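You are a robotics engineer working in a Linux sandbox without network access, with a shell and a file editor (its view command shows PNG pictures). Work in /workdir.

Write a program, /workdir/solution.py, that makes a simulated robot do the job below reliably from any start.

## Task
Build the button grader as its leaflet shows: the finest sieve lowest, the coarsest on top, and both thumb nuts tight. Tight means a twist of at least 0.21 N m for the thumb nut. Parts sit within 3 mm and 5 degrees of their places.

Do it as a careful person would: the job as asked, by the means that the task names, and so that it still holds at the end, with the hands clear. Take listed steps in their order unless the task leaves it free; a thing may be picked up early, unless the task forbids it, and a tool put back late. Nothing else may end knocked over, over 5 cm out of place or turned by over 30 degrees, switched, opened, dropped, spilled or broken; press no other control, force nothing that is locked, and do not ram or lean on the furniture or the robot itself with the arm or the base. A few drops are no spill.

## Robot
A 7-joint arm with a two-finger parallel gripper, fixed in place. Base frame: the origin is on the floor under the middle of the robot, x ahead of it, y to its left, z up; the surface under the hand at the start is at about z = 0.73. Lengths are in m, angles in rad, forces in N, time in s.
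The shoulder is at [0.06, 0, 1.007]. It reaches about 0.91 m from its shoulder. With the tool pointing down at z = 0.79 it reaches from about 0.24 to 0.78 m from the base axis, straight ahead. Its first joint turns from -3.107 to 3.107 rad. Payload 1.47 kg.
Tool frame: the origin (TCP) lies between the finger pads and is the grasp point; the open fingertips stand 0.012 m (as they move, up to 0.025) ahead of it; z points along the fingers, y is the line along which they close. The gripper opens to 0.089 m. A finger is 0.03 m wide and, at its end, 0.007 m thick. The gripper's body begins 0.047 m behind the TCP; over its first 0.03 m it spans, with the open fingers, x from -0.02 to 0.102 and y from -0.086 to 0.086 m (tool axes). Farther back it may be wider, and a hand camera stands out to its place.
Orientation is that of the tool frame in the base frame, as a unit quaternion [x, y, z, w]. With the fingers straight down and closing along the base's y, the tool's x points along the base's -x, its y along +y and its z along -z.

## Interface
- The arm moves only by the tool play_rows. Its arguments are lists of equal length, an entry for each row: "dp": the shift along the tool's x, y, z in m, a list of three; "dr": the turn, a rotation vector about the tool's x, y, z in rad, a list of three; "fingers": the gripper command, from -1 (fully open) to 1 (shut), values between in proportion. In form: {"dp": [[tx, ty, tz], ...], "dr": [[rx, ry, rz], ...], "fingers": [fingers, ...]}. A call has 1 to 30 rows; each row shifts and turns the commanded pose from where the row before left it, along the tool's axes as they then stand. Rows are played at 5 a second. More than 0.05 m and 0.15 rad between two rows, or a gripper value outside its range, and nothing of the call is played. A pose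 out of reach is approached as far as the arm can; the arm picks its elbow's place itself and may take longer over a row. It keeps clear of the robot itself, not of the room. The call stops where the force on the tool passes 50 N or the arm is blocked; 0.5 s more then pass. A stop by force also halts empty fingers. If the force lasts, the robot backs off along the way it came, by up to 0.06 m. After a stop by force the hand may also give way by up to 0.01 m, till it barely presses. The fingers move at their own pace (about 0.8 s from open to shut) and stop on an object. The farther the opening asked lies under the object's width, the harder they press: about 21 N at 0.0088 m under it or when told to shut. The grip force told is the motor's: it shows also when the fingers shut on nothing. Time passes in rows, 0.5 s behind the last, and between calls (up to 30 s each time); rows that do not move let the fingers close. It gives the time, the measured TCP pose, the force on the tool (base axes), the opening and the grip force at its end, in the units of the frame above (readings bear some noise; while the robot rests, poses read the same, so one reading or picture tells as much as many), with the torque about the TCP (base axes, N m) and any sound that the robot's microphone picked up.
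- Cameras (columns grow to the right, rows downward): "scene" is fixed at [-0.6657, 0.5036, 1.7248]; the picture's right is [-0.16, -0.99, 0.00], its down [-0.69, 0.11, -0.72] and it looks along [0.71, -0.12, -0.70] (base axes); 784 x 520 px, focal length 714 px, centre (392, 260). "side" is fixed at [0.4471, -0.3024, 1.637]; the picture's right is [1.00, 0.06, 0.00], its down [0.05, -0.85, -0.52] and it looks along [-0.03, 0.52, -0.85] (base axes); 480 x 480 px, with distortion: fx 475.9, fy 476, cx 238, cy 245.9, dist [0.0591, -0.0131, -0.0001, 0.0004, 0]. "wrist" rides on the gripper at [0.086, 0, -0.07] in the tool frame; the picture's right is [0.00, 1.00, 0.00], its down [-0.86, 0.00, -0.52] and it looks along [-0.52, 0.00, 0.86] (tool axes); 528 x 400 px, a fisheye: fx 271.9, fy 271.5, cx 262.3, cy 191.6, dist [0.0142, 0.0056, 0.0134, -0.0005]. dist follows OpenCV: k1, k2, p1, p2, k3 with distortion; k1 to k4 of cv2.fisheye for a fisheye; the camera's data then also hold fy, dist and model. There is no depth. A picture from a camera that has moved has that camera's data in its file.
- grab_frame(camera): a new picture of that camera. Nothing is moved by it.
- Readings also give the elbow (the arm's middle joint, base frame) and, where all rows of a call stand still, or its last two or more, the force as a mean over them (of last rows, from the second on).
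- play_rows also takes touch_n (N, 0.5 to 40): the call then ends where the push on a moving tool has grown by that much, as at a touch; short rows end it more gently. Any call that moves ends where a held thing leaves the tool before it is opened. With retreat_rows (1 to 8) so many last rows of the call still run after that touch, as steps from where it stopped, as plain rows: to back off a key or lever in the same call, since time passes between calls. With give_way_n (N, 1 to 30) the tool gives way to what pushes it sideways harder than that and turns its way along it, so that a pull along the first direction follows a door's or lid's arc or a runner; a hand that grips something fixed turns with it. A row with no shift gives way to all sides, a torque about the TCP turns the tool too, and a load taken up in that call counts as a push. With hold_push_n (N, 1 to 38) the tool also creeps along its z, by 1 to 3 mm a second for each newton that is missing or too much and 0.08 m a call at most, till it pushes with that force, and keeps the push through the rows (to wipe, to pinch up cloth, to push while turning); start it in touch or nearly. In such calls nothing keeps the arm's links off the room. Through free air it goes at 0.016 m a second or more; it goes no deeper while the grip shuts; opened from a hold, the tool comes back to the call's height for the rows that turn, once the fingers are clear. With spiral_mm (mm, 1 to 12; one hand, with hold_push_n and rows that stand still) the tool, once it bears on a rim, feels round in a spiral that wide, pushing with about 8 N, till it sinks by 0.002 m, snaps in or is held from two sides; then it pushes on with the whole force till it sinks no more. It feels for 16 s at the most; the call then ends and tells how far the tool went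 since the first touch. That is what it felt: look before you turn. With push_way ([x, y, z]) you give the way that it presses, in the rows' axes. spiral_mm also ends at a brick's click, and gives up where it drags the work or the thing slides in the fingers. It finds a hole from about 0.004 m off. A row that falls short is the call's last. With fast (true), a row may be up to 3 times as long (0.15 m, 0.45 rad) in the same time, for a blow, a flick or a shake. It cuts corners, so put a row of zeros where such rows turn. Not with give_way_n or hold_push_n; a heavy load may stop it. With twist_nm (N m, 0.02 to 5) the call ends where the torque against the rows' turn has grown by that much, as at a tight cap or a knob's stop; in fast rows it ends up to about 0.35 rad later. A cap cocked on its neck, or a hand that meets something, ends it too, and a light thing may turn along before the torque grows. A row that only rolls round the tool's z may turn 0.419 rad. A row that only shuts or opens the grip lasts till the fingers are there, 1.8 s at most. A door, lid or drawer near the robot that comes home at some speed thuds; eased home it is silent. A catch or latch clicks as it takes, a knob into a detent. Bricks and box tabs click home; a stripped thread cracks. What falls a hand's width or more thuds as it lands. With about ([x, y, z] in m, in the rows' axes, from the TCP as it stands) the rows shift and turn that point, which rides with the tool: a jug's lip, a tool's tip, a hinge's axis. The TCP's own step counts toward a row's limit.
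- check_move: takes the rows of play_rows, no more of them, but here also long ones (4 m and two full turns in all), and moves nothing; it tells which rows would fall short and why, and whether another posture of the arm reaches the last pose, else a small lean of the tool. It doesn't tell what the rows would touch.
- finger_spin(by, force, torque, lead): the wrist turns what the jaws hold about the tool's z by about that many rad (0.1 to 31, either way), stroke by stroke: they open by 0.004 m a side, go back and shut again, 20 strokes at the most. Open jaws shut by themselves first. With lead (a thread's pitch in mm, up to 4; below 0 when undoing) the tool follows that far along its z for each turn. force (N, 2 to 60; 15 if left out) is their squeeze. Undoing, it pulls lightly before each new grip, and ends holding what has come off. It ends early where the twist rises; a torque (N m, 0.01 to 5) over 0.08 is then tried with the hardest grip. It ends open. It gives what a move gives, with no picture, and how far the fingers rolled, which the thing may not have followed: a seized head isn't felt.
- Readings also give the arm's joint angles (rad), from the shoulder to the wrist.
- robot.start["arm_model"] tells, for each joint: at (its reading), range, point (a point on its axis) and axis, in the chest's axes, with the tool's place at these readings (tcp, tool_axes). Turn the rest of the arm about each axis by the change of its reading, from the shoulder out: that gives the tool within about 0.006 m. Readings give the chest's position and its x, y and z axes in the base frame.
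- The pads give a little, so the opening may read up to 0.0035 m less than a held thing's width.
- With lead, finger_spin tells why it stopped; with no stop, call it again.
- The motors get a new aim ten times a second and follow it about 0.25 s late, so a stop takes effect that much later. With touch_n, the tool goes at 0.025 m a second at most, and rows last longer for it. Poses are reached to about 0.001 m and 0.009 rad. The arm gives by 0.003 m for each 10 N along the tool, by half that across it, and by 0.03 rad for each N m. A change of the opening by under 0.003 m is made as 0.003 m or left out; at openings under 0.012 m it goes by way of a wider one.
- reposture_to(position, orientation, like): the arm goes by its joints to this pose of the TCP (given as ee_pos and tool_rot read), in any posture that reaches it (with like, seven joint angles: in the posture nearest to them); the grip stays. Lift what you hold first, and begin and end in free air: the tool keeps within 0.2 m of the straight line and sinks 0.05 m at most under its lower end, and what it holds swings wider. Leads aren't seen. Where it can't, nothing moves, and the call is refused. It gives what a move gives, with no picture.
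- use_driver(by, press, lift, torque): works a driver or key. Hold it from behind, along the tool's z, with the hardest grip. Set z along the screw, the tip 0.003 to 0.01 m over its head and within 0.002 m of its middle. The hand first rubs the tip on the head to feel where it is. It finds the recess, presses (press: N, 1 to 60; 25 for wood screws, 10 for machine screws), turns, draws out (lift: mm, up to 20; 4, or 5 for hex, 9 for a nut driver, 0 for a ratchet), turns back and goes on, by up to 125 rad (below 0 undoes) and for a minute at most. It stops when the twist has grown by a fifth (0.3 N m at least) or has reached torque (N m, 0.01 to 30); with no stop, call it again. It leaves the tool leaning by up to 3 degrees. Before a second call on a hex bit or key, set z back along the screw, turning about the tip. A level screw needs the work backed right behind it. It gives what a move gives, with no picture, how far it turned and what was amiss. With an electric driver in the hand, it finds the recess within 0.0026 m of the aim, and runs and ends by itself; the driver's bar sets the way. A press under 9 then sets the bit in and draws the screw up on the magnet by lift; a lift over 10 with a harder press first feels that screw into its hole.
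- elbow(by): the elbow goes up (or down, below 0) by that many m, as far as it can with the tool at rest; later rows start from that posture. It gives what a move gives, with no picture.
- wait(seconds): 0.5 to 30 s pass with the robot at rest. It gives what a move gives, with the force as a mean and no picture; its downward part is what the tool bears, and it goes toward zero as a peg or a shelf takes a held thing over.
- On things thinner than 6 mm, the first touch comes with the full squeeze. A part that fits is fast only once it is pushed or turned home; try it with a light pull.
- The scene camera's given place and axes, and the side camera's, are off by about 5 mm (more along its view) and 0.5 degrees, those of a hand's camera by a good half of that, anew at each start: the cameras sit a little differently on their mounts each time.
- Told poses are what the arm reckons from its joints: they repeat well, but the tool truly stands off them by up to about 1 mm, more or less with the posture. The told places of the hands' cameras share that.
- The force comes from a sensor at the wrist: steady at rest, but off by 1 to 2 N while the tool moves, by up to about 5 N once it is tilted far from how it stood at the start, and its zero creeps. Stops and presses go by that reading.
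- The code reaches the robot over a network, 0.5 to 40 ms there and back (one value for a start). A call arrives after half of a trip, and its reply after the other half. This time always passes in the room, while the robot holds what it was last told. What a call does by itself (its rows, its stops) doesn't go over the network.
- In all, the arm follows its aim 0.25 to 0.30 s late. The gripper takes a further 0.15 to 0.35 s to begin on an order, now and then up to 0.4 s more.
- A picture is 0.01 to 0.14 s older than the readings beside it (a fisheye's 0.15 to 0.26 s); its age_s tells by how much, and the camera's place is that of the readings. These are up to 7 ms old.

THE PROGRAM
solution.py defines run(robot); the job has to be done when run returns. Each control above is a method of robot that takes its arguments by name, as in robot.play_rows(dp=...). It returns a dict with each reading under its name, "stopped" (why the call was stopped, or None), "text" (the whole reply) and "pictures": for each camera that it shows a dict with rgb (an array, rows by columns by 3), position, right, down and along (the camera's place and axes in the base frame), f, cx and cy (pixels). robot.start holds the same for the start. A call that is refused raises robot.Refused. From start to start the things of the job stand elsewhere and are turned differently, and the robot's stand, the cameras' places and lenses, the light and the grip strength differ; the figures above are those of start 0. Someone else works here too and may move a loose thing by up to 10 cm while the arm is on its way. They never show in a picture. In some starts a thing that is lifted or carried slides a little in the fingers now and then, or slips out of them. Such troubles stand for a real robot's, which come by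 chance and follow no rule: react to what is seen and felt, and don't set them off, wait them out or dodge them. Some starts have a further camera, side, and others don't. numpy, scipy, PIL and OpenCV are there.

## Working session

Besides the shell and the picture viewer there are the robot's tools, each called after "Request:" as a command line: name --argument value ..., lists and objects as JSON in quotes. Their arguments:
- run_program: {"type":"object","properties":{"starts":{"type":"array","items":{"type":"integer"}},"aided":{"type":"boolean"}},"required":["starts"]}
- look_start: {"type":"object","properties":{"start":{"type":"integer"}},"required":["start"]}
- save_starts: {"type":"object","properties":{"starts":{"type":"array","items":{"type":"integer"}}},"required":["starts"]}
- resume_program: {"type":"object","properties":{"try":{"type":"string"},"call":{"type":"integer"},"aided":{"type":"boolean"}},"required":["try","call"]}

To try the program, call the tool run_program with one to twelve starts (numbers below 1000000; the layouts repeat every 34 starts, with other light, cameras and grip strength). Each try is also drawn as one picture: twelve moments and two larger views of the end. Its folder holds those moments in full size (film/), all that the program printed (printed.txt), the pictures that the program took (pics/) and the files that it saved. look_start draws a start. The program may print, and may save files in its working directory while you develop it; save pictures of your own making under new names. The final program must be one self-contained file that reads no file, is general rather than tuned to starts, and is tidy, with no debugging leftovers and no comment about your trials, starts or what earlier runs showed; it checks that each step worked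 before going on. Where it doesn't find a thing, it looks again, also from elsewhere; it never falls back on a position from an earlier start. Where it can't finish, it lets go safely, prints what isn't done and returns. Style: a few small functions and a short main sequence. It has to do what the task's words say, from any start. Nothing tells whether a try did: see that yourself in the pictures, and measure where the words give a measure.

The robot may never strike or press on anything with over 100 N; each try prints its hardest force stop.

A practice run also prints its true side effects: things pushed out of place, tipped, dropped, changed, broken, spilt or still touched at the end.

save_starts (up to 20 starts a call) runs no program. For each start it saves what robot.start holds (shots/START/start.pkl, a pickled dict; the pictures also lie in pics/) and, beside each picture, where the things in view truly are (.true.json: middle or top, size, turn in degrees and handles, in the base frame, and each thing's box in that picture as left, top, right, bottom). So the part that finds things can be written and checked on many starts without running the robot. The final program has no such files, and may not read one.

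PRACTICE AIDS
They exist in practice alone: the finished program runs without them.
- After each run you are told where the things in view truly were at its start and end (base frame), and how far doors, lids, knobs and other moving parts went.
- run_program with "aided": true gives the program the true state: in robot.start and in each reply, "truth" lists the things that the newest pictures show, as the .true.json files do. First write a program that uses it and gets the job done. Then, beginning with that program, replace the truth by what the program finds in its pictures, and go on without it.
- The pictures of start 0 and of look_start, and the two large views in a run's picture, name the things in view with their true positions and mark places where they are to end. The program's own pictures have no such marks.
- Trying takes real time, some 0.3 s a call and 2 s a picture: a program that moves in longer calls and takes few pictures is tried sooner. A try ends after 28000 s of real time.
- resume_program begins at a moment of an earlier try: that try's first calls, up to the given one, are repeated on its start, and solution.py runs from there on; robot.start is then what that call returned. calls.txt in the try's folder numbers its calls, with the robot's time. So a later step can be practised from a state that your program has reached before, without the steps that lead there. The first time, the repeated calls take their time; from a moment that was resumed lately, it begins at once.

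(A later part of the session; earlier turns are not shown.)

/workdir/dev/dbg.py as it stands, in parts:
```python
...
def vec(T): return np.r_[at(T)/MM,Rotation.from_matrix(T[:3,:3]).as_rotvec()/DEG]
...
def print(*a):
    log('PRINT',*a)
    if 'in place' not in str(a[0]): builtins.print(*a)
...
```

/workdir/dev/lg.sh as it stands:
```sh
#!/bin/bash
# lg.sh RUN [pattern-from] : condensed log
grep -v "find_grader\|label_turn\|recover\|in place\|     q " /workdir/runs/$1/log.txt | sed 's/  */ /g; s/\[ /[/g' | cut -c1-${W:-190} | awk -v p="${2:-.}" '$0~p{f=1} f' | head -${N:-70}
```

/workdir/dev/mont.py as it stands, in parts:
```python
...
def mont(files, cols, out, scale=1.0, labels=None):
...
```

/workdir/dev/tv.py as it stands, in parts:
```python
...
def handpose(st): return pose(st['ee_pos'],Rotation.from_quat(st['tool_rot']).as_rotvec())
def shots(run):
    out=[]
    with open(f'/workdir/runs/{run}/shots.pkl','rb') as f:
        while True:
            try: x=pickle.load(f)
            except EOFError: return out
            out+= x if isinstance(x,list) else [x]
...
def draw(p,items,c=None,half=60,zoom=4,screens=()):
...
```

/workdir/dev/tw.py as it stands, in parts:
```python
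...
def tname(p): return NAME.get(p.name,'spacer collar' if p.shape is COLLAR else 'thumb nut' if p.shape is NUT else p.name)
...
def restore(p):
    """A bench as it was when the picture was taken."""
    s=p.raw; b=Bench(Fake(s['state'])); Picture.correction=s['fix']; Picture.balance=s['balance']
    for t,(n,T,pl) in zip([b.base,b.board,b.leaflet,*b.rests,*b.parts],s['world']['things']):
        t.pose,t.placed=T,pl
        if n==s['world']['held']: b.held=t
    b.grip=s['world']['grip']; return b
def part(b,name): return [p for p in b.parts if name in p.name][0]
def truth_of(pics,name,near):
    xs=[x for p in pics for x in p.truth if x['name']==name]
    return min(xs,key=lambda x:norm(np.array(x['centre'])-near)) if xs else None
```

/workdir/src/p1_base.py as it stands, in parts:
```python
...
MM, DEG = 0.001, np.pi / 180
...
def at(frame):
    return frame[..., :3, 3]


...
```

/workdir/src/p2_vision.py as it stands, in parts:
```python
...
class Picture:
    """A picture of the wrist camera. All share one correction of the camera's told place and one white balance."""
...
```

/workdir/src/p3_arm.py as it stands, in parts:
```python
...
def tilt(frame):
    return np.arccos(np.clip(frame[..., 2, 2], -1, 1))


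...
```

Request:
run_program --starts '[204,205,209,210,211,212,216,217]' --aided true

```text
start 204: the program ran to its end; ended at 1047 s after 634 calls; force stops 0; side effects: none; picture: runs/037_start204/film.png
truly, at the start (base frame, m): catch pan middle [0.709, 0.206, 0.753], turned 129.0 degrees; blue sieve middle [0.112, 0.385, 0.753], turned -42.0 degrees; green sieve middle [0.537, 0.276, 0.753], turned -45.0 degrees; yellow sieve middle [0.18, 0.633, 0.753], turned -45.0 degrees; orange sieve middle [0.375, 0.15, 0.753], turned -41.0 degrees; red sieve middle [0.276, 0.537, 0.753], turned -45.0 degrees; sieve cover middle [0.025, 0.532, 0.753], turned 173.0 degrees; clamp bar middle [0.279, 0.279, 0.758], turned -45.0 degrees; spacer collar middle [0.526, 0.11, 0.747], turned -31.0 degrees; spacer collar middle [0.577, 0.187, 0.747], turned -44.0 degrees; thumb nut middle [0.629, 0.112, 0.749], turned -105.0 degrees; thumb nut middle [0.58, -0.05, 0.74], turned 28.0 degrees; grader board middle [0.354, 0.354, 0.74], turned -45.0 degrees; grader base middle [0.389, 0.389, 0.846], turned -45.0 degrees
truly, at the end (base frame, m): catch pan middle [0.389, 0.389, 0.769], turned -9.0 degrees; blue sieve middle [0.389, 0.389, 0.79], turned -45.0 degrees; green sieve middle [0.389, 0.388, 0.811], turned 134.0 degrees; yellow sieve middle [0.389, 0.389, 0.832], turned -45.0 degrees; orange sieve middle [0.39, 0.39, 0.853], turned -45.0 degrees; red sieve middle [0.389, 0.39, 0.874], turned -45.0 degrees; sieve cover middle [0.389, 0.39, 0.895], turned 125.0 degrees; clamp bar middle [0.329, 0.329, 0.746], turned -40.0 degrees; spacer collar middle [0.526, 0.11, 0.747], turned -31.0 degrees; spacer collar middle [0.577, 0.187, 0.747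], turned -44.0 degrees; thumb nut middle [0.629, 0.112, 0.749], turned -105.0 degrees; thumb nut middle [0.58, -0.05, 0.74], turned 28.0 degrees; grader base middle [0.389, 0.389, 0.846], turned -45.0 degrees; grader board middle [0.354, 0.354, 0.74], turned -45.0 degrees
catch pan: FORCED DROP at [266.9 267.4 812.1] row 21
blue sieve: FORCED DROP at [341.2 325.2 832.9] row 7
green sieve: the fingers didn't get it
green sieve: FORCED DROP at [322.1 343.9 853.3] row 12
orange sieve: FORCED DROP at [299.9 253.3 896.1] row 7
cover: FORCED DROP at [175.4 405.  817.3] row 3
clamp bar: FORCED DROP at [328.9 329.6 992.4] row 9
clamp bar: it isn't where it was seen; looking again
clamp bar: there is no room to take it
clamp bar: there is no room to take it
clamp bar: there is no room to take it
clamp bar: there is no room to take it
clamp bar: there is no room to take it
clamp bar: there is no room to take it
clamp bar: there is no room to take it
clamp bar: there is no room to take it
clamp bar: there is no room to take it
clamp bar: there is no room to take it
clamp bar: there is no room to take it
Stopped, as it can't be brought to its seat. Not done: clamp bar, right collar, left collar, right thumb nut, left thumb nut
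placed 7 calls 634 pics 140 cpu 172 t 1047.3

start 205: the program ran to its end; ended at 905 s after 551 calls; force stops 0; side effects: none; picture: runs/037_start205/film.png
truly, at the start (base frame, m): catch pan middle [0.804, 0.175, 0.753], turned -59.0 degrees; blue sieve middle [0.233, 0.433, 0.753], turned -8.0 degrees; green sieve middle [0.643, 0.311, 0.753], turned -45.0 degrees; yellow sieve middle [0.286, 0.668, 0.753], turned -45.0 degrees; orange sieve middle [0.541, 0.209, 0.753], turned -45.0 degrees; red sieve middle [0.382, 0.573, 0.753], turned -45.0 degrees; sieve cover middle [0.113, 0.542, 0.753], turned 26.0 degrees; clamp bar middle [0.385, 0.315, 0.758], turned -45.0 degrees; spacer collar middle [0.755, 0.263, 0.747], turned -17.0 degrees; spacer collar middle [0.547, 0.092, 0.747], turned -104.0 degrees; thumb nut middle [0.706, 0.213, 0.749], turned 30.0 degrees; thumb nut middle [0.748, 0.051, 0.74], turned -30.0 degrees
truly, at the end (base frame, m): catch pan middle [0.495, 0.424, 0.769], turned 56.0 degrees; blue sieve middle [0.496, 0.424, 0.79], turned -44.0 degrees; green sieve middle [0.496, 0.423, 0.811], turned -45.0 degrees; yellow sieve middle [0.495, 0.423, 0.832], turned -46.0 degrees; orange sieve middle [0.495, 0.424, 0.853], turned -45.0 degrees; red sieve middle [0.495, 0.424, 0.874], turned -45.0 degrees; sieve cover middle [0.495, 0.424, 0.895], turned -2.0 degrees; clamp bar middle [0.416, 0.346, 0.746], turned -43.0 degrees; spacer collar middle [0.755, 0.263, 0.747], turned -17.0 degrees; spacer collar middle [0.547, 0.092, 0.747], turned -104.0 degrees; thumb nut middle [0.706, 0.213, 0.749], turned 30.0 degrees; thumb nut middle [0.748, 0.051, 0.74], turned -30.0 degrees; grader board middle [0.46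, 0.389, 0.74], turned -45.0 degrees; grader base middle [0.495, 0.424, 0.846], turned -45.0 degrees
catch pan: FORCED DROP at [467.  261.7 826.3] row 9
green sieve: FORCED DROP at [617.4 326.3 899.5] row 3
red sieve: FORCED DROP at [452.3 323.6 950.1] row 13
cover: FORCED DROP at [301.  411.4 817.6] row 4
clamp bar: FORCED DROP at [435.  363.8 959.4] row 7
clamp bar: it isn't where it was seen; looking again
clamp bar: there is no room to take it
clamp bar: there is no room to take it
clamp bar: there is no room to take it
clamp bar: there is no room to take it
clamp bar: there is no room to take it
clamp bar: there is no room to take it
clamp bar: there is no room to take it
clamp bar: there is no room to take it
clamp bar: there is no room to take it
clamp bar: there is no room to take it
clamp bar: there is no room to take it
Stopped, as it can't be brought to its seat. Not done: clamp bar, right collar, left collar, right thumb nut, left thumb nut
placed 7 calls 551 pics 124 cpu 140 t 904.6

start 209: the program ran to its end; ended at 1569 s after 819 calls; force stops 0; side effects: none; picture: runs/037_start209/film.png
truly, at the start (base frame, m): catch pan middle [0.576, -0.396, 0.753], turned 15.0 degrees; blue sieve middle [0.35, 0.12, 0.753], turned 82.0 degrees; green sieve middle [0.525, -0.235, 0.753], turned -90.0 degrees; yellow sieve middle [0.525, 0.27, 0.753], turned -90.0 degrees; orange sieve middle [0.364, -0.244, 0.753], turned -169.0 degrees; red sieve middle [0.525, 0.135, 0.753], turned -90.0 degrees; sieve cover middle [0.38, 0.27, 0.753], turned -90.0 degrees; clamp bar middle [0.345, -0.05, 0.758], turned -90.0 degrees; spacer collar middle [0.377, -0.455, 0.747], turned -150.0 degrees; spacer collar middle [0.469, -0.493,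 0.738], turned -154.0 degrees; thumb nut middle [0.31, -0.457, 0.749], turned 92.0 degrees; thumb nut middle [0.427, -0.393, 0.749], turned -175.0 degrees; grader base middle [0.5, -0.05, 0.846], turned -90.0 degrees; grader board middle [0.45, -0.05, 0.74], turned -90.0 degrees; button grader leaflet middle [0.779, -0.029, 0.863], turned -74.0 degrees
truly, at the end (base frame, m): catch pan middle [0.501, -0.05, 0.769], turned -47.0 degrees; blue sieve middle [0.502, -0.05, 0.79], turned -92.0 degrees; green sieve middle [0.422, -0.045, 0.783], turned -94.0 degrees; yellow sieve middle [0.525, 0.27, 0.753], turned -90.0 degrees; orange sieve middle [0.364, -0.244, 0.753], turned -169.0 degrees; red sieve middle [0.525, 0.135, 0.753], turned -90.0 degrees; sieve cover middle [0.38, 0.27, 0.753], turned -90.0 degrees; clamp bar middle [0.346, -0.05, 0.758], turned -91.0 degrees; spacer collar middle [0.377, -0.455, 0.747], turned -150.0 degrees; spacer collar middle [0.469, -0.493, 0.738], turned -154.0 degrees; thumb nut middle [0.31, -0.457, 0.749], turned 92.0 degrees; thumb nut middle [0.427, -0.393, 0.749], turned -175.0 degrees; grader base middle [0.5, -0.05, 0.846], turned -90.0 degrees; grader board middle [0.45, -0.05, 0.74], turned -90.0 degrees
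catch pan: FORCED DROP at [ 442.9 -254.3  814.9] row 3
blue sieve: FORCED DROP at [327.4 -49.9 833.4] row 12
green sieve: FORCED DROP at [421.  -38.8 853.6] row 16
green sieve: no free way; looking again
green sieve: there is no room to take it
green sieve: no free way; looking again
green sieve: no free way; looking again
green sieve: no free way; looking again
green sieve: no free way; looking again
green sieve: it has moved
green sieve: no free way; looking again
green sieve: no free way; looking again
green sieve: there is no room to take it
green sieve: no free way; looking again
green sieve: no free way; looking again
green sieve: no free way; looking again
green sieve: there is no room to take it
green sieve: no free way; looking again
green sieve: there is no room to take it
green sieve: there is no room to take it
green sieve: no free way; looking again
green sieve: there is no room to take it
green sieve: no free way; looking again
green sieve: no free way; looking again
green sieve: no free way; looking again
green sieve: there is no room to take it
green sieve: no free way; looking again
green sieve: no free way; looking again
green sieve: no free way; looking again
green sieve: no free way; looking again
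green sieve: no free way; looking again
Stopped, as it isn't to be found. Not done: green sieve, yellow sieve, orange sieve, red sieve, cover, clamp bar, right collar, left collar, right thumb nut, left thumb nut
placed 2 calls 819 pics 198 cpu 387 t 1569.0

start 210: the program ran to its end; ended at 834 s after 502 calls; force stops 0; side effects: none; picture: runs/037_start210/film.png
truly, at the start (base frame, m): catch pan middle [0.74, 0.192, 0.753], turned 164.0 degrees; blue sieve middle [0.161, 0.407, 0.753], turned -117.0 degrees; green sieve middle [0.573, 0.311, 0.753], turned -45.0 degrees; yellow sieve middle [0.216, 0.668, 0.753], turned -45.0 degrees; orange sieve middle [0.47, 0.209, 0.753], turned -45.0 degrees; red sieve middle [0.311, 0.573, 0.753], turned -45.0 degrees; sieve cover middle [0.097, 0.573, 0.753], turned 57.0 degrees; clamp bar middle [0.315, 0.315, 0.758], turned -45.0 degrees; spacer collar middle [0.647, 0.142, 0.747], turned -34.0 degrees; spacer collar middle [0.539, 0.126, 0.747], turned -82.0 degrees; thumb nut middle [0.584, -0.006, 0.749], turned 56.0 degrees; thumb nut middle [0.521, 0.074, 0.749], turned 39.0 degrees; grader base middle [0.424, 0.424, 0.846], turned -45.0 degrees; grader board middle [0.389, 0.389, 0.74], turned -45.0 degrees
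truly, at the end (base frame, m): catch pan middle [0.424, 0.425, 0.769], turned 60.0 degrees; blue sieve middle [0.424, 0.425, 0.79], turned -45.0 degrees; green sieve middle [0.424, 0.425, 0.811], turned -45.0 degrees; yellow sieve middle [0.425, 0.425, 0.832], turned -44.0 degrees; orange sieve middle [0.425, 0.424, 0.853], turned -45.0 degrees; red sieve middle [0.424, 0.424, 0.874], turned -45.0 degrees; sieve cover middle [0.347, 0.349, 0.768], turned 18.0 degrees; clamp bar middle [0.317, 0.315, 0.758], turned -47.0 degrees; spacer collar middle [0.647, 0.142, 0.747], turned -34.0 degrees; spacer collar middle [0.539, 0.126, 0.747], turned -82.0 degrees; thumb nut middle [0.584, -0.006, 0.749], turned 56.0 degrees; thumb nut middle [0.521, 0.074, 0.749], turned 39.0 degrees; grader board middle [0.389, 0.389, 0.74], turned -45.0 degrees; grader base middle [0.424, 0.424, 0.846], turned -45.0 degrees
catch pan: FORCED DROP at [301.5 301.1 824.3] row 13
blue sieve: FORCED DROP at [289.5 308.7 816.2] row 5
yellow sieve: FORCED DROP at [222.7 516.5 814.5] row 2
red sieve: it has moved
red sieve: it isn't where it was seen; looking again
cover: FORCED DROP at [335.3 336.1 937.8] row 21
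cover: there is no room to take it
cover: there is no room to take it
cover: there is no room to take it
cover: there is no room to take it
cover: there is no room to take it
cover: there is no room to take it
cover: there is no room to take it
cover: there is no room to take it
cover: there is no room to take it
cover: there is no room to take it
cover: there is no room to take it
Stopped, as it can't be brought to its seat. Not done: cover, clamp bar, right collar, left collar, right thumb nut, left thumb nut
placed 6 calls 502 pics 116 cpu 144 t 833.7

start 211: the program ran to its end; ended at 763 s after 460 calls; force stops 0; side effects: none; picture: runs/037_start211/film.png
truly, at the start (base frame, m): catch pan middle [0.726, 0.084, 0.753], turned -82.0 degrees; blue sieve middle [0.235, 0.402, 0.753], turned -145.0 degrees; green sieve middle [0.608, 0.276, 0.753], turned -45.0 degrees; yellow sieve middle [0.251, 0.633, 0.753], turned -45.0 degrees; orange sieve middle [0.49, 0.125, 0.753], turned -93.0 degrees; red sieve middle [0.346, 0.537, 0.753], turned -45.0 degrees; sieve cover middle [0.127, 0.489, 0.753], turned 142.0 degrees; clamp bar middle [0.35, 0.279, 0.758], turned -45.0 degrees; spacer collar middle [0.765, 0.197, 0.747], turned -82.0 degrees; spacer collar middle [0.701, 0.301, 0.747], turned -41.0 degrees; thumb nut middle [0.647, -0.054, 0.74], turned -35.0 degrees; thumb nut middle [0.618, 0.007, 0.749], turned -42.0 degrees; grader board middle [0.424, 0.354, 0.74], turned -45.0 degrees; grader base middle [0.46, 0.389, 0.846], turned -45.0 degrees
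truly, at the end (base frame, m): catch pan middle [0.46, 0.389, 0.769], turned -130.0 degrees; blue sieve middle [0.46, 0.389, 0.79], turned -45.0 degrees; green sieve middle [0.46, 0.39, 0.811], turned -45.0 degrees; yellow sieve middle [0.46, 0.389, 0.832], turned -45.0 degrees; orange sieve middle [0.459, 0.388, 0.853], turned -45.0 degrees; red sieve middle [0.46, 0.389, 0.874], turned -45.0 degrees; sieve cover middle [0.385, 0.31, 0.767], turned 108.0 degrees; clamp bar middle [0.35, 0.279, 0.758], turned -45.0 degrees; spacer collar middle [0.765, 0.197, 0.747], turned -82.0 degrees; spacer collar middle [0.701, 0.301, 0.747], turned -41.0 degrees; thumb nut middle [0.647, -0.054, 0.74], turned -35.0 degrees; thumb nut middle [0.618, 0.007, 0.749], turned -42.0 degrees; grader board middle [0.424, 0.354, 0.74], turned -45.0 degrees; grader base middle [0.46, 0.389, 0.846], turned -45.0 degrees
catch pan: FORCED DROP at [337.4 266.4 812.3] row 14
orange sieve: FORCED DROP at [471.4 171.4 874.9] row 3
red sieve: FORCED DROP at [391.4 525.9 949.2] row 2
cover: FORCED DROP at [372.4 303.1 939.1] row 15
cover: there is no room to take it
cover: there is no room to take it
cover: there is no room to take it
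cover: there is no room to take it
cover: there is no room to take it
cover: there is no room to take it
cover: there is no room to take it
cover: there is no room to take it
cover: there is no room to take it
cover: there is no room to take it
cover: there is no room to take it
Stopped, as it can't be brought to its seat. Not done: cover, clamp bar, right collar, left collar, right thumb nut, left thumb nut
placed 6 calls 460 pics 105 cpu 146 t 763.1

start 212: the program ran to its end; ended at 985 s after 590 calls; force stops 0; side effects: none; picture: runs/037_start212/film.png
truly, at the start (base frame, m): catch pan middle [0.739, 0.216, 0.753], turned -45.0 degrees; blue sieve middle [0.263, 0.467, 0.753], turned 145.0 degrees; green sieve middle [0.643, 0.311, 0.753], turned -45.0 degrees; yellow sieve middle [0.286, 0.668, 0.753], turned -45.0 degrees; orange sieve middle [0.525, 0.186, 0.753], turned -19.0 degrees; red sieve middle [0.382, 0.573, 0.753], turned -45.0 degrees; sieve cover middle [0.104, 0.566, 0.753], turned -5.0 degrees; clamp bar middle [0.385, 0.315, 0.758], turned -45.0 degrees; spacer collar middle [0.591, 0.113, 0.747], turned -91.0 degrees; spacer collar middle [0.758, 0.051, 0.738], turned 9.0 degrees; thumb nut middle [0.633, 0.037, 0.749], turned -6.0 degrees; thumb nut middle [0.773, 0.129, 0.749], turned 82.0 degrees; grader base middle [0.495, 0.424, 0.846], turned -45.0 degrees; grader board middle [0.46, 0.389, 0.74], turned -45.0 degrees
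truly, at the end (base frame, m): catch pan middle [0.495, 0.424, 0.769], turned -66.0 degrees; blue sieve middle [0.495, 0.423, 0.79], turned -45.0 degrees; green sieve middle [0.494, 0.424, 0.811], turned -45.0 degrees; yellow sieve middle [0.495, 0.424, 0.832], turned -45.0 degrees; orange sieve middle [0.495, 0.424, 0.853], turned -45.0 degrees; red sieve middle [0.495, 0.425, 0.874], turned -46.0 degrees; sieve cover middle [0.495, 0.425, 0.895], turned -52.0 degrees; clamp bar middle [0.44, 0.367, 0.746], turned -47.0 degrees; spacer collar middle [0.591, 0.113, 0.747], turned -91.0 degrees; spacer collar middle [0.758, 0.051, 0.738], turned 9.0 degrees; thumb nut middle [0.633, 0.037, 0.749], turned -6.0 degrees; thumb nut middle [0.773, 0.129, 0.749], turned 82.0 degrees; grader base middle [0.495, 0.424, 0.846], turned -45.0 degrees; grader board middle [0.46, 0.389, 0.74], turned -45.0 degrees
catch pan: the fingers met something
catch pan: it isn't where it was seen; looking again
catch pan: FORCED DROP at [373.2 303.8 812.9] row 20
blue sieve: FORCED DROP at [321.3 427.2 815.4] row 5
yellow sieve: FORCED DROP at [347.7 366.2 824.7] row 9
cover: FORCED DROP at [242.6 461.5 816.7] row 2
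clamp bar: FORCED DROP at [436.  363.3 994.7] row 7
clamp bar: it isn't where it was seen; looking again
clamp bar: there is no room to take it
clamp bar: there is no room to take it
clamp bar: there is no room to take it
clamp bar: there is no room to take it
clamp bar: there is no room to take it
clamp bar: there is no room to take it
clamp bar: there is no room to take it
clamp bar: there is no room to take it
clamp bar: there is no room to take it
clamp bar: there is no room to take it
clamp bar: there is no room to take it
Stopped, as it can't be brought to its seat. Not done: clamp bar, right collar, left collar, right thumb nut, left thumb nut
placed 7 calls 590 pics 136 cpu 149 t 985.2

start 216: the program ran to its end; ended at 877 s after 512 calls; force stops 0; side effects: none; picture: runs/037_start216/film.png
truly, at the start (base frame, m): catch pan middle [0.769, 0.059, 0.753], turned 117.0 degrees; blue sieve middle [0.244, 0.364, 0.753], turned -45.0 degrees; green sieve middle [0.608, 0.205, 0.753], turned -45.0 degrees; yellow sieve middle [0.251, 0.562, 0.753], turned -45.0 degrees; orange sieve middle [0.459, 0.066, 0.753], turned 120.0 degrees; red sieve middle [0.346, 0.467, 0.753], turned -45.0 degrees; sieve cover middle [0.104, 0.456, 0.753], turned -94.0 degrees; clamp bar middle [0.35, 0.209, 0.758], turned -45.0 degrees; spacer collar middle [0.615, 0.105, 0.747], turned 65.0 degrees; spacer collar middle [0.735, -0.038, 0.738], turned -180.0 degrees; thumb nut middle [0.701, 0.135, 0.749], turned 136.0 degrees; thumb nut middle [0.559, 0.023, 0.749], turned 40.0 degrees; grader base middle [0.46, 0.318, 0.846], turned -45.0 degrees; grader board middle [0.424, 0.283, 0.74], turned -45.0 degrees
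truly, at the end (base frame, m): catch pan middle [0.46, 0.318, 0.769], turned -124.0 degrees; blue sieve middle [0.46, 0.318, 0.79], turned 148.0 degrees; green sieve middle [0.461, 0.318, 0.811], turned -45.0 degrees; yellow sieve middle [0.46, 0.318, 0.832], turned -45.0 degrees; orange sieve middle [0.46, 0.318, 0.853], turned -45.0 degrees; red sieve middle [0.46, 0.318, 0.874], turned -45.0 degrees; sieve cover middle [0.384, 0.241, 0.767], turned -93.0 degrees; clamp bar middle [0.35, 0.209, 0.758], turned -45.0 degrees; spacer collar middle [0.615, 0.105, 0.747], turned 65.0 degrees; spacer collar middle [0.735, -0.038, 0.738], turned -180.0 degrees; thumb nut middle [0.701, 0.135, 0.749], turned 136.0 degrees; thumb nut middle [0.559, 0.023, 0.749], turned 40.0 degrees; grader board middle [0.424, 0.283, 0.74], turned -45.0 degrees; grader base middle [0.46, 0.318, 0.846], turned -45.0 degrees
catch pan: FORCED DROP at [338.3 196.6 810.7] row 19
blue sieve: FORCED DROP at [412.  252.6 832.6] row 8
red sieve: it has moved
red sieve: it isn't where it was seen; looking again
cover: FORCED DROP at [371.1 230.7 939.3] row 15
cover: there is no room to take it
cover: there is no room to take it
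cover: there is no room to take it
cover: there is no room to take it
cover: there is no room to take it
cover: there is no room to take it
cover: there is no room to take it
cover: there is no room to take it
cover: there is no room to take it
cover: there is no room to take it
cover: there is no room to take it
Stopped, as it can't be brought to its seat. Not done: cover, clamp bar, right collar, left collar, right thumb nut, left thumb nut
placed 6 calls 512 pics 115 cpu 160 t 877.0

start 217: the program ran to its end; ended at 741 s after 456 calls; force stops 0; side effects: none; picture: runs/037_start217/film.png
truly, at the start (base frame, m): catch pan middle [0.154, -0.69, 0.753], turned -137.0 degrees; blue sieve middle [0.364, -0.173, 0.753], turned -135.0 degrees; green sieve middle [0.205, -0.537, 0.753], turned -135.0 degrees; yellow sieve middle [0.526, -0.12, 0.753], turned 35.0 degrees; orange sieve middle [0.102, -0.435, 0.753], turned -135.0 degrees; red sieve middle [0.467, -0.276, 0.753], turned -135.0 degrees; sieve cover middle [0.41, -0.031, 0.753], turned -110.0 degrees; clamp bar middle [0.209, -0.279, 0.758], turned -135.0 degrees; spacer collar middle [0.015, -0.663, 0.747], turned 81.0 degrees; spacer collar middle [-0.003, -0.56, 0.747], turned 135.0 degrees; thumb nut middle [-0.026, -0.455, 0.749], turned -65.0 degrees; thumb nut middle [-0.074, -0.528, 0.749], turned -85.0 degrees; grader base middle [0.318, -0.389, 0.846], turned -135.0 degrees; grader board middle [0.283, -0.354, 0.74], turned -135.0 degrees; button grader leaflet middle [0.47, -0.57, 0.863], turned -138.0 degrees
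truly, at the end (base frame, m): catch pan middle [0.318, -0.389, 0.769], turned -50.0 degrees; blue sieve middle [0.318, -0.389, 0.79], turned -135.0 degrees; green sieve middle [0.318, -0.389, 0.811], turned -135.0 degrees; yellow sieve middle [0.318, -0.39, 0.832], turned -135.0 degrees; orange sieve middle [0.318, -0.389, 0.853], turned -135.0 degrees; red sieve middle [0.318, -0.389, 0.874], turned -135.0 degrees; sieve cover middle [0.271, -0.273, 0.769], turned -109.0 degrees; clamp bar middle [0.209, -0.279, 0.758], turned -135.0 degrees; spacer collar middle [0.015, -0.663, 0.747], turned 81.0 degrees; spacer collar middle [-0.003, -0.56, 0.747], turned 135.0 degrees; thumb nut middle [-0.026, -0.455, 0.749], turned -65.0 degrees; thumb nut middle [-0.074, -0.528, 0.749], turned -85.0 degrees; grader board middle [0.283, -0.354, 0.74], turned -135.0 degrees; grader base middle [0.318, -0.389, 0.846], turned -135.0 degrees
catch pan: FORCED DROP at [ 152.1 -394.1  823.9] row 11
yellow sieve: FORCED DROP at [ 394.4 -174.3  815.9] row 7
cover: FORCED DROP at [ 229.4 -301.2  849.4] row 9
cover: there is no room to take it
cover: there is no room to take it
cover: there is no room to take it
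cover: there is no room to take it
cover: there is no room to take it
cover: there is no room to take it
cover: there is no room to take it
cover: there is no room to take it
cover: there is no room to take it
cover: there is no room to take it
cover: there is no room to take it
Stopped, as it can't be brought to its seat. Not done: cover, clamp bar, right collar, left collar, right thumb nut, left thumb nut
placed 6 calls 456 pics 105 cpu 120 t 741.0
```

```bash
cd /workdir/dev; cat > u14.py <<'E'
from tw import *
ims=[]; CASES=[]
for r,name in [(204,'bar'),(205,'bar'),(212,'bar'),(210,'cover'),(211,'cover'),(216,'cover'),(217,'cover'),(209,'green')]:
    S=shots(f'037_start{r}'); k=max(k for k,s in enumerate(S) if s['tag']=='look' and S[k-1]['tag']=='look'); s=S[k]
    p=Picture(s['pictures']['wrist'],handpose(s['state']),s['state']['width']); p.raw=s; p.truth=s['truth']; b=restore(p); pt=part(b,name)
    x=truth_of([p],tname(pt),at(pt.pose)); print(r,k,name,'in base',vec(inv(b.base.pose)@pt.pose),'tilt',round(tilt(pt.pose)/DEG),x.get('tilt'),'bar',vec(inv(b.base.pose)@part(b,'bar').pose))
    ims.append(draw(p,[(pt.shape,pt.pose)],at(pt.pose),130,1.5))
mont(ims,4,'a.png')
E
python u14.py; N=30 ./lg.sh 037_start209 "green sieve: FORCED" | grep -v "^ [a-z]"
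```

```text
204 139 bar in base [  0.49 -84.54   7.     0.     0.     4.48] tilt 0 0 bar [  0.49 -84.54   7.     0.     0.     4.48]
205 123 bar in base [  -1.34 -110.92    7.      0.      0.      1.43] tilt 0 0 bar [  -1.34 -110.92    7.      0.      0.      1.43]
212 135 bar in base [  1.49 -79.23   7.     0.     0.    -1.68] tilt 0 0 bar [  1.49 -79.23   7.     0.     0.    -1.68]
210 115 cover in base [  -0.89 -107.9    27.85  -15.45   16.19   86.32] tilt 20 21 bar [   2.02 -153.19   19.05   -0.     -0.4    -2.33]
211 104 cover in base [   2.23 -107.79   27.57  -15.43   15.37   89.24] tilt 20 20 bar [   2.12 -185.77   13.1    -0.07    2.35   -0.99]
216 114 cover in base [   0.38 -107.94   27.93  -15.69   15.59   89.36] tilt 20 20 bar [   0.89 -154.39   19.47   -0.     -0.25    0.12]
217 104 cover in base [ -49.53 -115.83   29.58  -17.63   17.53   89.06] tilt 22 23 bar [   0.61 -155.57   18.39   -0.01   -0.71    0.48]
209 197 green in base [ -6.97 -78.95  49.15  48.17 -33.37  78.  ] tilt 54 54 bar [   9.69 -156.62   12.15    0.05    0.99   -1.23]
[c238 p53 cpu74] PRINT green sieve: FORCED DROP at [421. -38.8 853.6] row 16
[c250 p56 cpu84] survey 
[c251 p56 cpu84] repo stop: None pos [441.5 -349.5 1034. ] F [0.2 0.4 0.3] Mz -0.020 w 18.9 t 426.6 
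[c252 p56 cpu84] repo stop: None pos [441.4 -349.6 1034.4] F [0.6 0. -0.2] Mz 0.010 w 18.9 t 427.6 
[c260 p58 cpu87] repo stop: None pos [352. -46.7 914.9] F [0.4 0.3 0. ] Mz 0.000 w 18.9 t 444.5 
[c260 p58 cpu87] examine TROUBLE no free way
[c260 p58 cpu87] PRINT green sieve: no free way; looking again
[c264 p59 cpu87] repo stop: None pos [440. 222.5 1029.2] F [0.4 0.4 0. ] Mz -0.020 w 18.9 t 450.8 
[c268 p60 cpu87] repo stop: None pos [450.4 -70.4 1029.9] F [0.2 0.7 0.4] Mz -0.040 w 18.9 t 454.9 
[c271 p61 cpu98] survey 
```

View /workdir/dev/a.png

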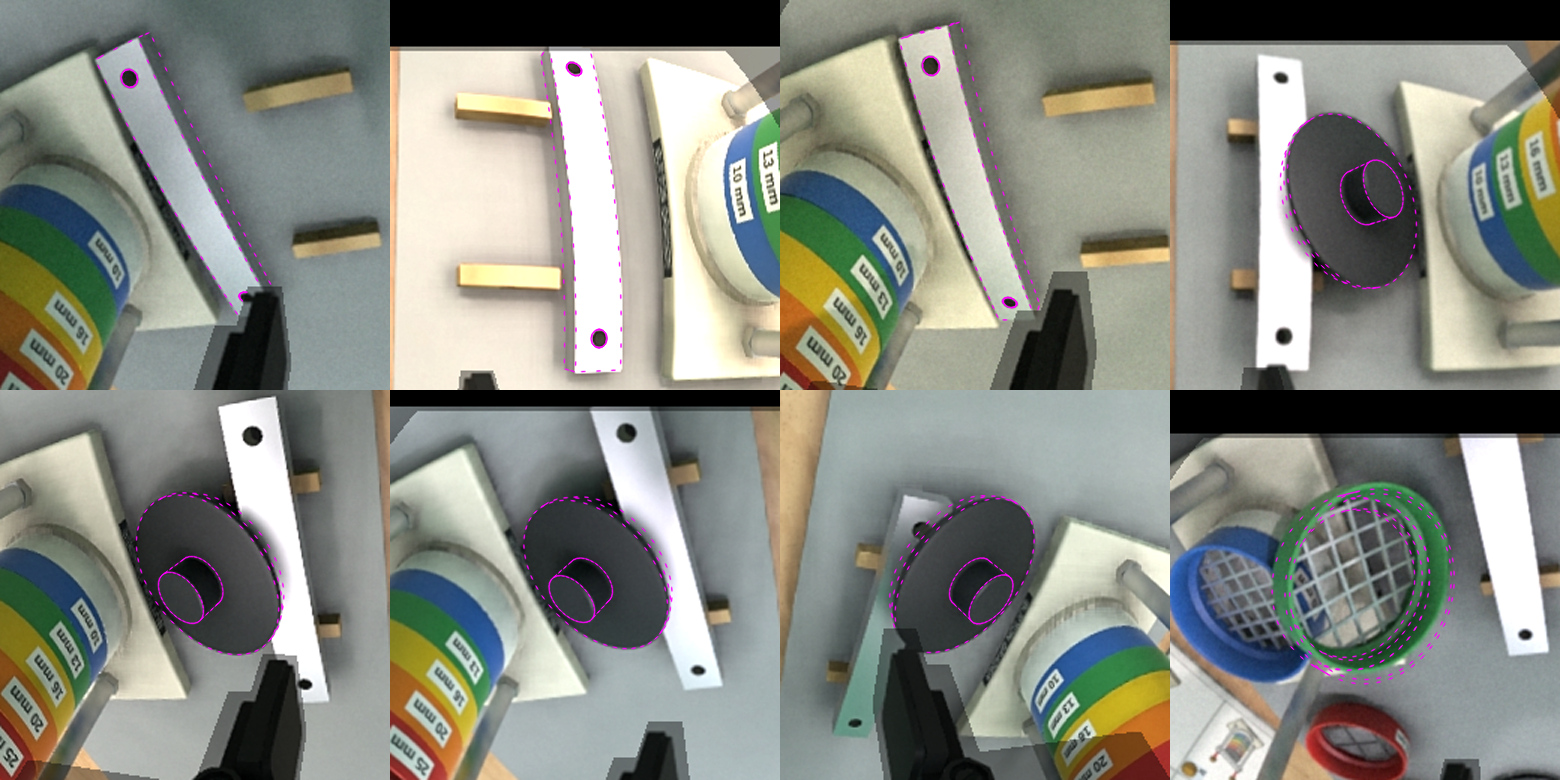

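```bash
cd /workdir/dev; grep -n "short" ../runs/037_start209/log.txt | head -5 | cut -c1-220; grep -c short ../runs/037_start209/log.txt; for r in "204 green" "216 blue"; do set -- $r; echo == $r; grep -v "find_grader\|     q \|^      \|repo\|play " ../runs/037_start$1/log.txt | awk -v n="$2" '$0~"examine "n{f=1} $0~n" sieve: in place"{f=0} f' | sed 's/  */ /g; s/\[ /[/g' | cut -c1-150; done
```

```text
156:[c184 p43 cpu69]   short row 15, 16 (row 15: the arm would meet the robot's body; short by 0.018 m and 0.0 rad; no clear posture reaches the last pose from here)
157:[c185 p43 cpu69]   short row 9, 10 (row 9: the arm would meet the robot's body; short by 0.023 m and 0.087 rad; no clear posture reaches the last pose from here)
158:[c186 p43 cpu69]   short row 16, 17 (row 16: the arm would meet the robot's body; short by 0.018 m and 0.0 rad; no clear posture reaches the last pose from here)
159:[c187 p43 cpu69]   short row 10, 11 (row 10: the arm would meet the robot's body; short by 0.023 m and 0.087 rad; no clear posture reaches the last pose from here)
160:[c188 p43 cpu69]   short row 16, 17 (row 16: the arm would meet the robot's body; short by 0.019 m and 0.0 rad; no clear posture reaches the last pose from here)
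6
== 204 green
[c168 p39 cpu74] examine green sieve at [537.1 276.2 753. ] tilt 0.0 yaw -44.9 | err [0.1 0.2 0. ] ttilt 0 tyaw -45.0
[c176 p40 cpu74] close_on TROUBLE the fingers didn't get it
[c176 p40 cpu74] PRINT green sieve: the fingers didn't get it
[c179 p40 cpu74] recover 
[c189 p43 cpu82] survey 
[c200 p45 cpu84] label_turn 3.141592653589793
[c200 p45 cpu84] examine green sieve at [501.2 189.7 753. ] tilt 0.0 yaw -44.8 | err [0.2 0.7 0. ] ttilt 0 tyaw -45.0
[c209 p46 cpu84] close_on green sieve at [501.3 189. 754.3] tilt 0.4 yaw -44.7 | err [0.3 0. 1.3] ttilt 0 tyaw -45.0 part-in-hand [0.1 47.3 22.3] lean
[c211 p47 cpu84] measure_grip green sieve at [500.7 189.1 794. ] tilt 0.6 yaw -44.7 | err [-0.3 0.1 1. ] ttilt 0 tyaw -45.0 part-in-hand [-0.4 47.6 22
[c214 p47 cpu85] PRINT green sieve: FORCED DROP at [322.1 343.9 853.3] row 12
[c217 p47 cpu85] recover 
[c227 p50 cpu91] survey 
[c235 p52 cpu93] label_turn None
[c239 p53 cpu93] label_turn None
[c243 p54 cpu93] label_turn None
[c247 p55 cpu93] label_turn None
[c250 p56 cpu93] label_turn None
[c250 p56 cpu93] examine green sieve at [240.1 238.9 761.7] tilt 24.6 yaw -131.0 | err [0.1 -0.1 0.7] ttilt 24 tyaw -41.0
[c258 p57 cpu94] close_on green sieve at [237.5 237.6 783.4] tilt 2.5 yaw -131.4 | err [-2.5 -1.4 22.4] ttilt 24 tyaw -41.0 part-in-hand [-0.2 -47.3 2
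[c260 p58 cpu94] measure_grip green sieve at [236.2 238.3 821.6] tilt 2.1 yaw -131.3 | err [-0.8 -0.7 0.6] ttilt 2 tyaw -42.0 part-in-hand [-0.2 -47.9
[c263 p59 cpu94] measure_grip green sieve at [299. 302.2 832.6] tilt 0.3 yaw 45.5 | err [-0. 0.2 0.6] ttilt 0 tyaw 135.0 part-in-hand [-0.3 -48.1 23.8
[c266 p60 cpu95] measure_grip green sieve at [388.2 390.8 831.9] tilt 0.7 yaw 45.5 | err [0.2 0.8 0.9] ttilt 0 tyaw 134.0 part-in-hand [-0.7 -48.1 23.
[c272 p60 cpu95] lower 
[c276 p61 cpu96] confirm green sieve True off [0.5 -0.8 0.4 0.5 0. 89.8] at [389.1 388.3 811.4] tilt 0.4 yaw 45.0 | err [0.1 0.3 0.4] ttilt 0 tyaw 134
== 216 blue
[c94 p22 cpu39] examine blue sieve at [244.3 364.7 753. ] tilt 0.0 yaw -44.8 | err [0.3 0.7 0. ] ttilt 0 tyaw -45.0
[c103 p23 cpu40] close_on blue sieve at [244.4 364.6 754.2] tilt 0.1 yaw -44.6 | err [0.4 0.6 1.2] ttilt 0 tyaw -45.0 part-in-hand [-0.1 -47.3 22.2] l
[c105 p24 cpu40] measure_grip blue sieve at [244.6 364. 794.3] tilt 0.5 yaw -44.7 | err [-0.4 -0. 1.3] ttilt 0 tyaw -45.0 part-in-hand [-0.5 -46.9 22.
[c111 p24 cpu40] set_down 
[c118 p26 cpu42] label_turn 0.0
[c118 p26 cpu42] examine blue sieve at [213.5 368.5 753. ] tilt 0.0 yaw -105.0 | err [0.5 0.5 0. ] ttilt 0 tyaw -105.0
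[c126 p27 cpu42] close_on blue sieve at [214.2 368.1 754. ] tilt 0.1 yaw -105.1 | err [1.2 0.1 1. ] ttilt 0 tyaw -105.0 part-in-hand [0.6 -47.3 21.6] 
[c128 p28 cpu42] measure_grip blue sieve at [213.4 367.4 793. ] tilt 0.1 yaw -104.7 | err [-0.6 0.4 -0. ] ttilt 0 tyaw -105.0 part-in-hand [-0.3 -47.5
[c131 p28 cpu42] PRINT blue sieve: FORCED DROP at [412. 252.6 832.6] row 8
[c134 p28 cpu42] recover 
[c145 p31 cpu81] survey 
[c153 p33 cpu84] label_turn 4.71238898038469
[c153 p33 cpu84] examine blue sieve at [351.7 259. 771.3] tilt 25.1 yaw -58.4 | err [0.7 1. 1.3] ttilt 24 tyaw -57.0
[c162 p34 cpu84] close_on blue sieve at [354.6 260.6 793.1] tilt 1.1 yaw -58.7 | err [3.6 2.6 23.1] ttilt 24 tyaw -57.0 part-in-hand [0.3 47.3 22.1] l
[c164 p35 cpu85] measure_grip blue sieve at [355.5 260.6 830.1] tilt 1.0 yaw -60.4 | err [-0.5 0.6 2.1] ttilt 1 tyaw -61.0 part-in-hand [-1.2 47.4 25.
[c170 p35 cpu85] set_down 
[c177 p37 cpu86] label_turn 0.0
[c177 p37 cpu86] examine blue sieve at [213.3 368.4 753. ] tilt 0.0 yaw -122.1 | err [0.3 0.4 0. ] ttilt 0 tyaw -122.0
[c186 p38 cpu87] close_on blue sieve at [213. 368.4 753.9] tilt 0.2 yaw -122.2 | err [-0. 0.4 0.9] ttilt 0 tyaw -122.0 part-in-hand [-0.8 47.3 22.7] l
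[c188 p39 cpu87] measure_grip blue sieve at [213.3 368.6 794.1] tilt 0.6 yaw -120.9 | err [0.3 -0.4 2.1] ttilt 0 tyaw -121.0 part-in-hand [0.3 47.4 21
[c194 p39 cpu87] set_down 
[c201 p41 cpu88] label_turn 3.141592653589793
[c201 p41 cpu88] examine blue sieve at [212.8 368.7 753. ] tilt 0.0 yaw -118.7 | err [0.8 -0.3 0. ] ttilt 0 tyaw -119.0
[c210 p42 cpu88] close_on blue sieve at [212.2 369.1 753.9] tilt 0.2 yaw -118.8 | err [0.2 0.1 0.9] ttilt 0 tyaw -119.0 part-in-hand [0.5 -47.3 22.8] 
[c212 p43 cpu89] measure_grip blue sieve at [212.5 368.1 793.3] tilt 0.4 yaw -119.1 | err [-0.5 0.1 1.3] ttilt 0 tyaw -118.0 part-in-hand [-0.2 -47.1 
[c215 p44 cpu89] measure_grip blue sieve at [372.5 229.4 807.3] tilt 0.3 yaw 149.9 | err [-0.5 0.4 0.3] ttilt 0 tyaw 147.0 part-in-hand [0.2 -47.4 25.
[c218 p45 cpu89] measure_grip blue sieve at [459.3 319.3 811.3] tilt 0.9 yaw 150.1 | err [0.3 0.3 1.3] ttilt 1 tyaw 148.0 part-in-hand [0.3 -47.1 24.8
[c222 p45 cpu90] lower 
[c226 p46 cpu91] confirm blue sieve True off [-0.1 1.1 0.6 1.2 0.3 -164.8] at [460.3 319.6 790.6] tilt 0.8 yaw 150.1 | err [0.3 0.6 0.6] ttilt 0 tyaw 
```

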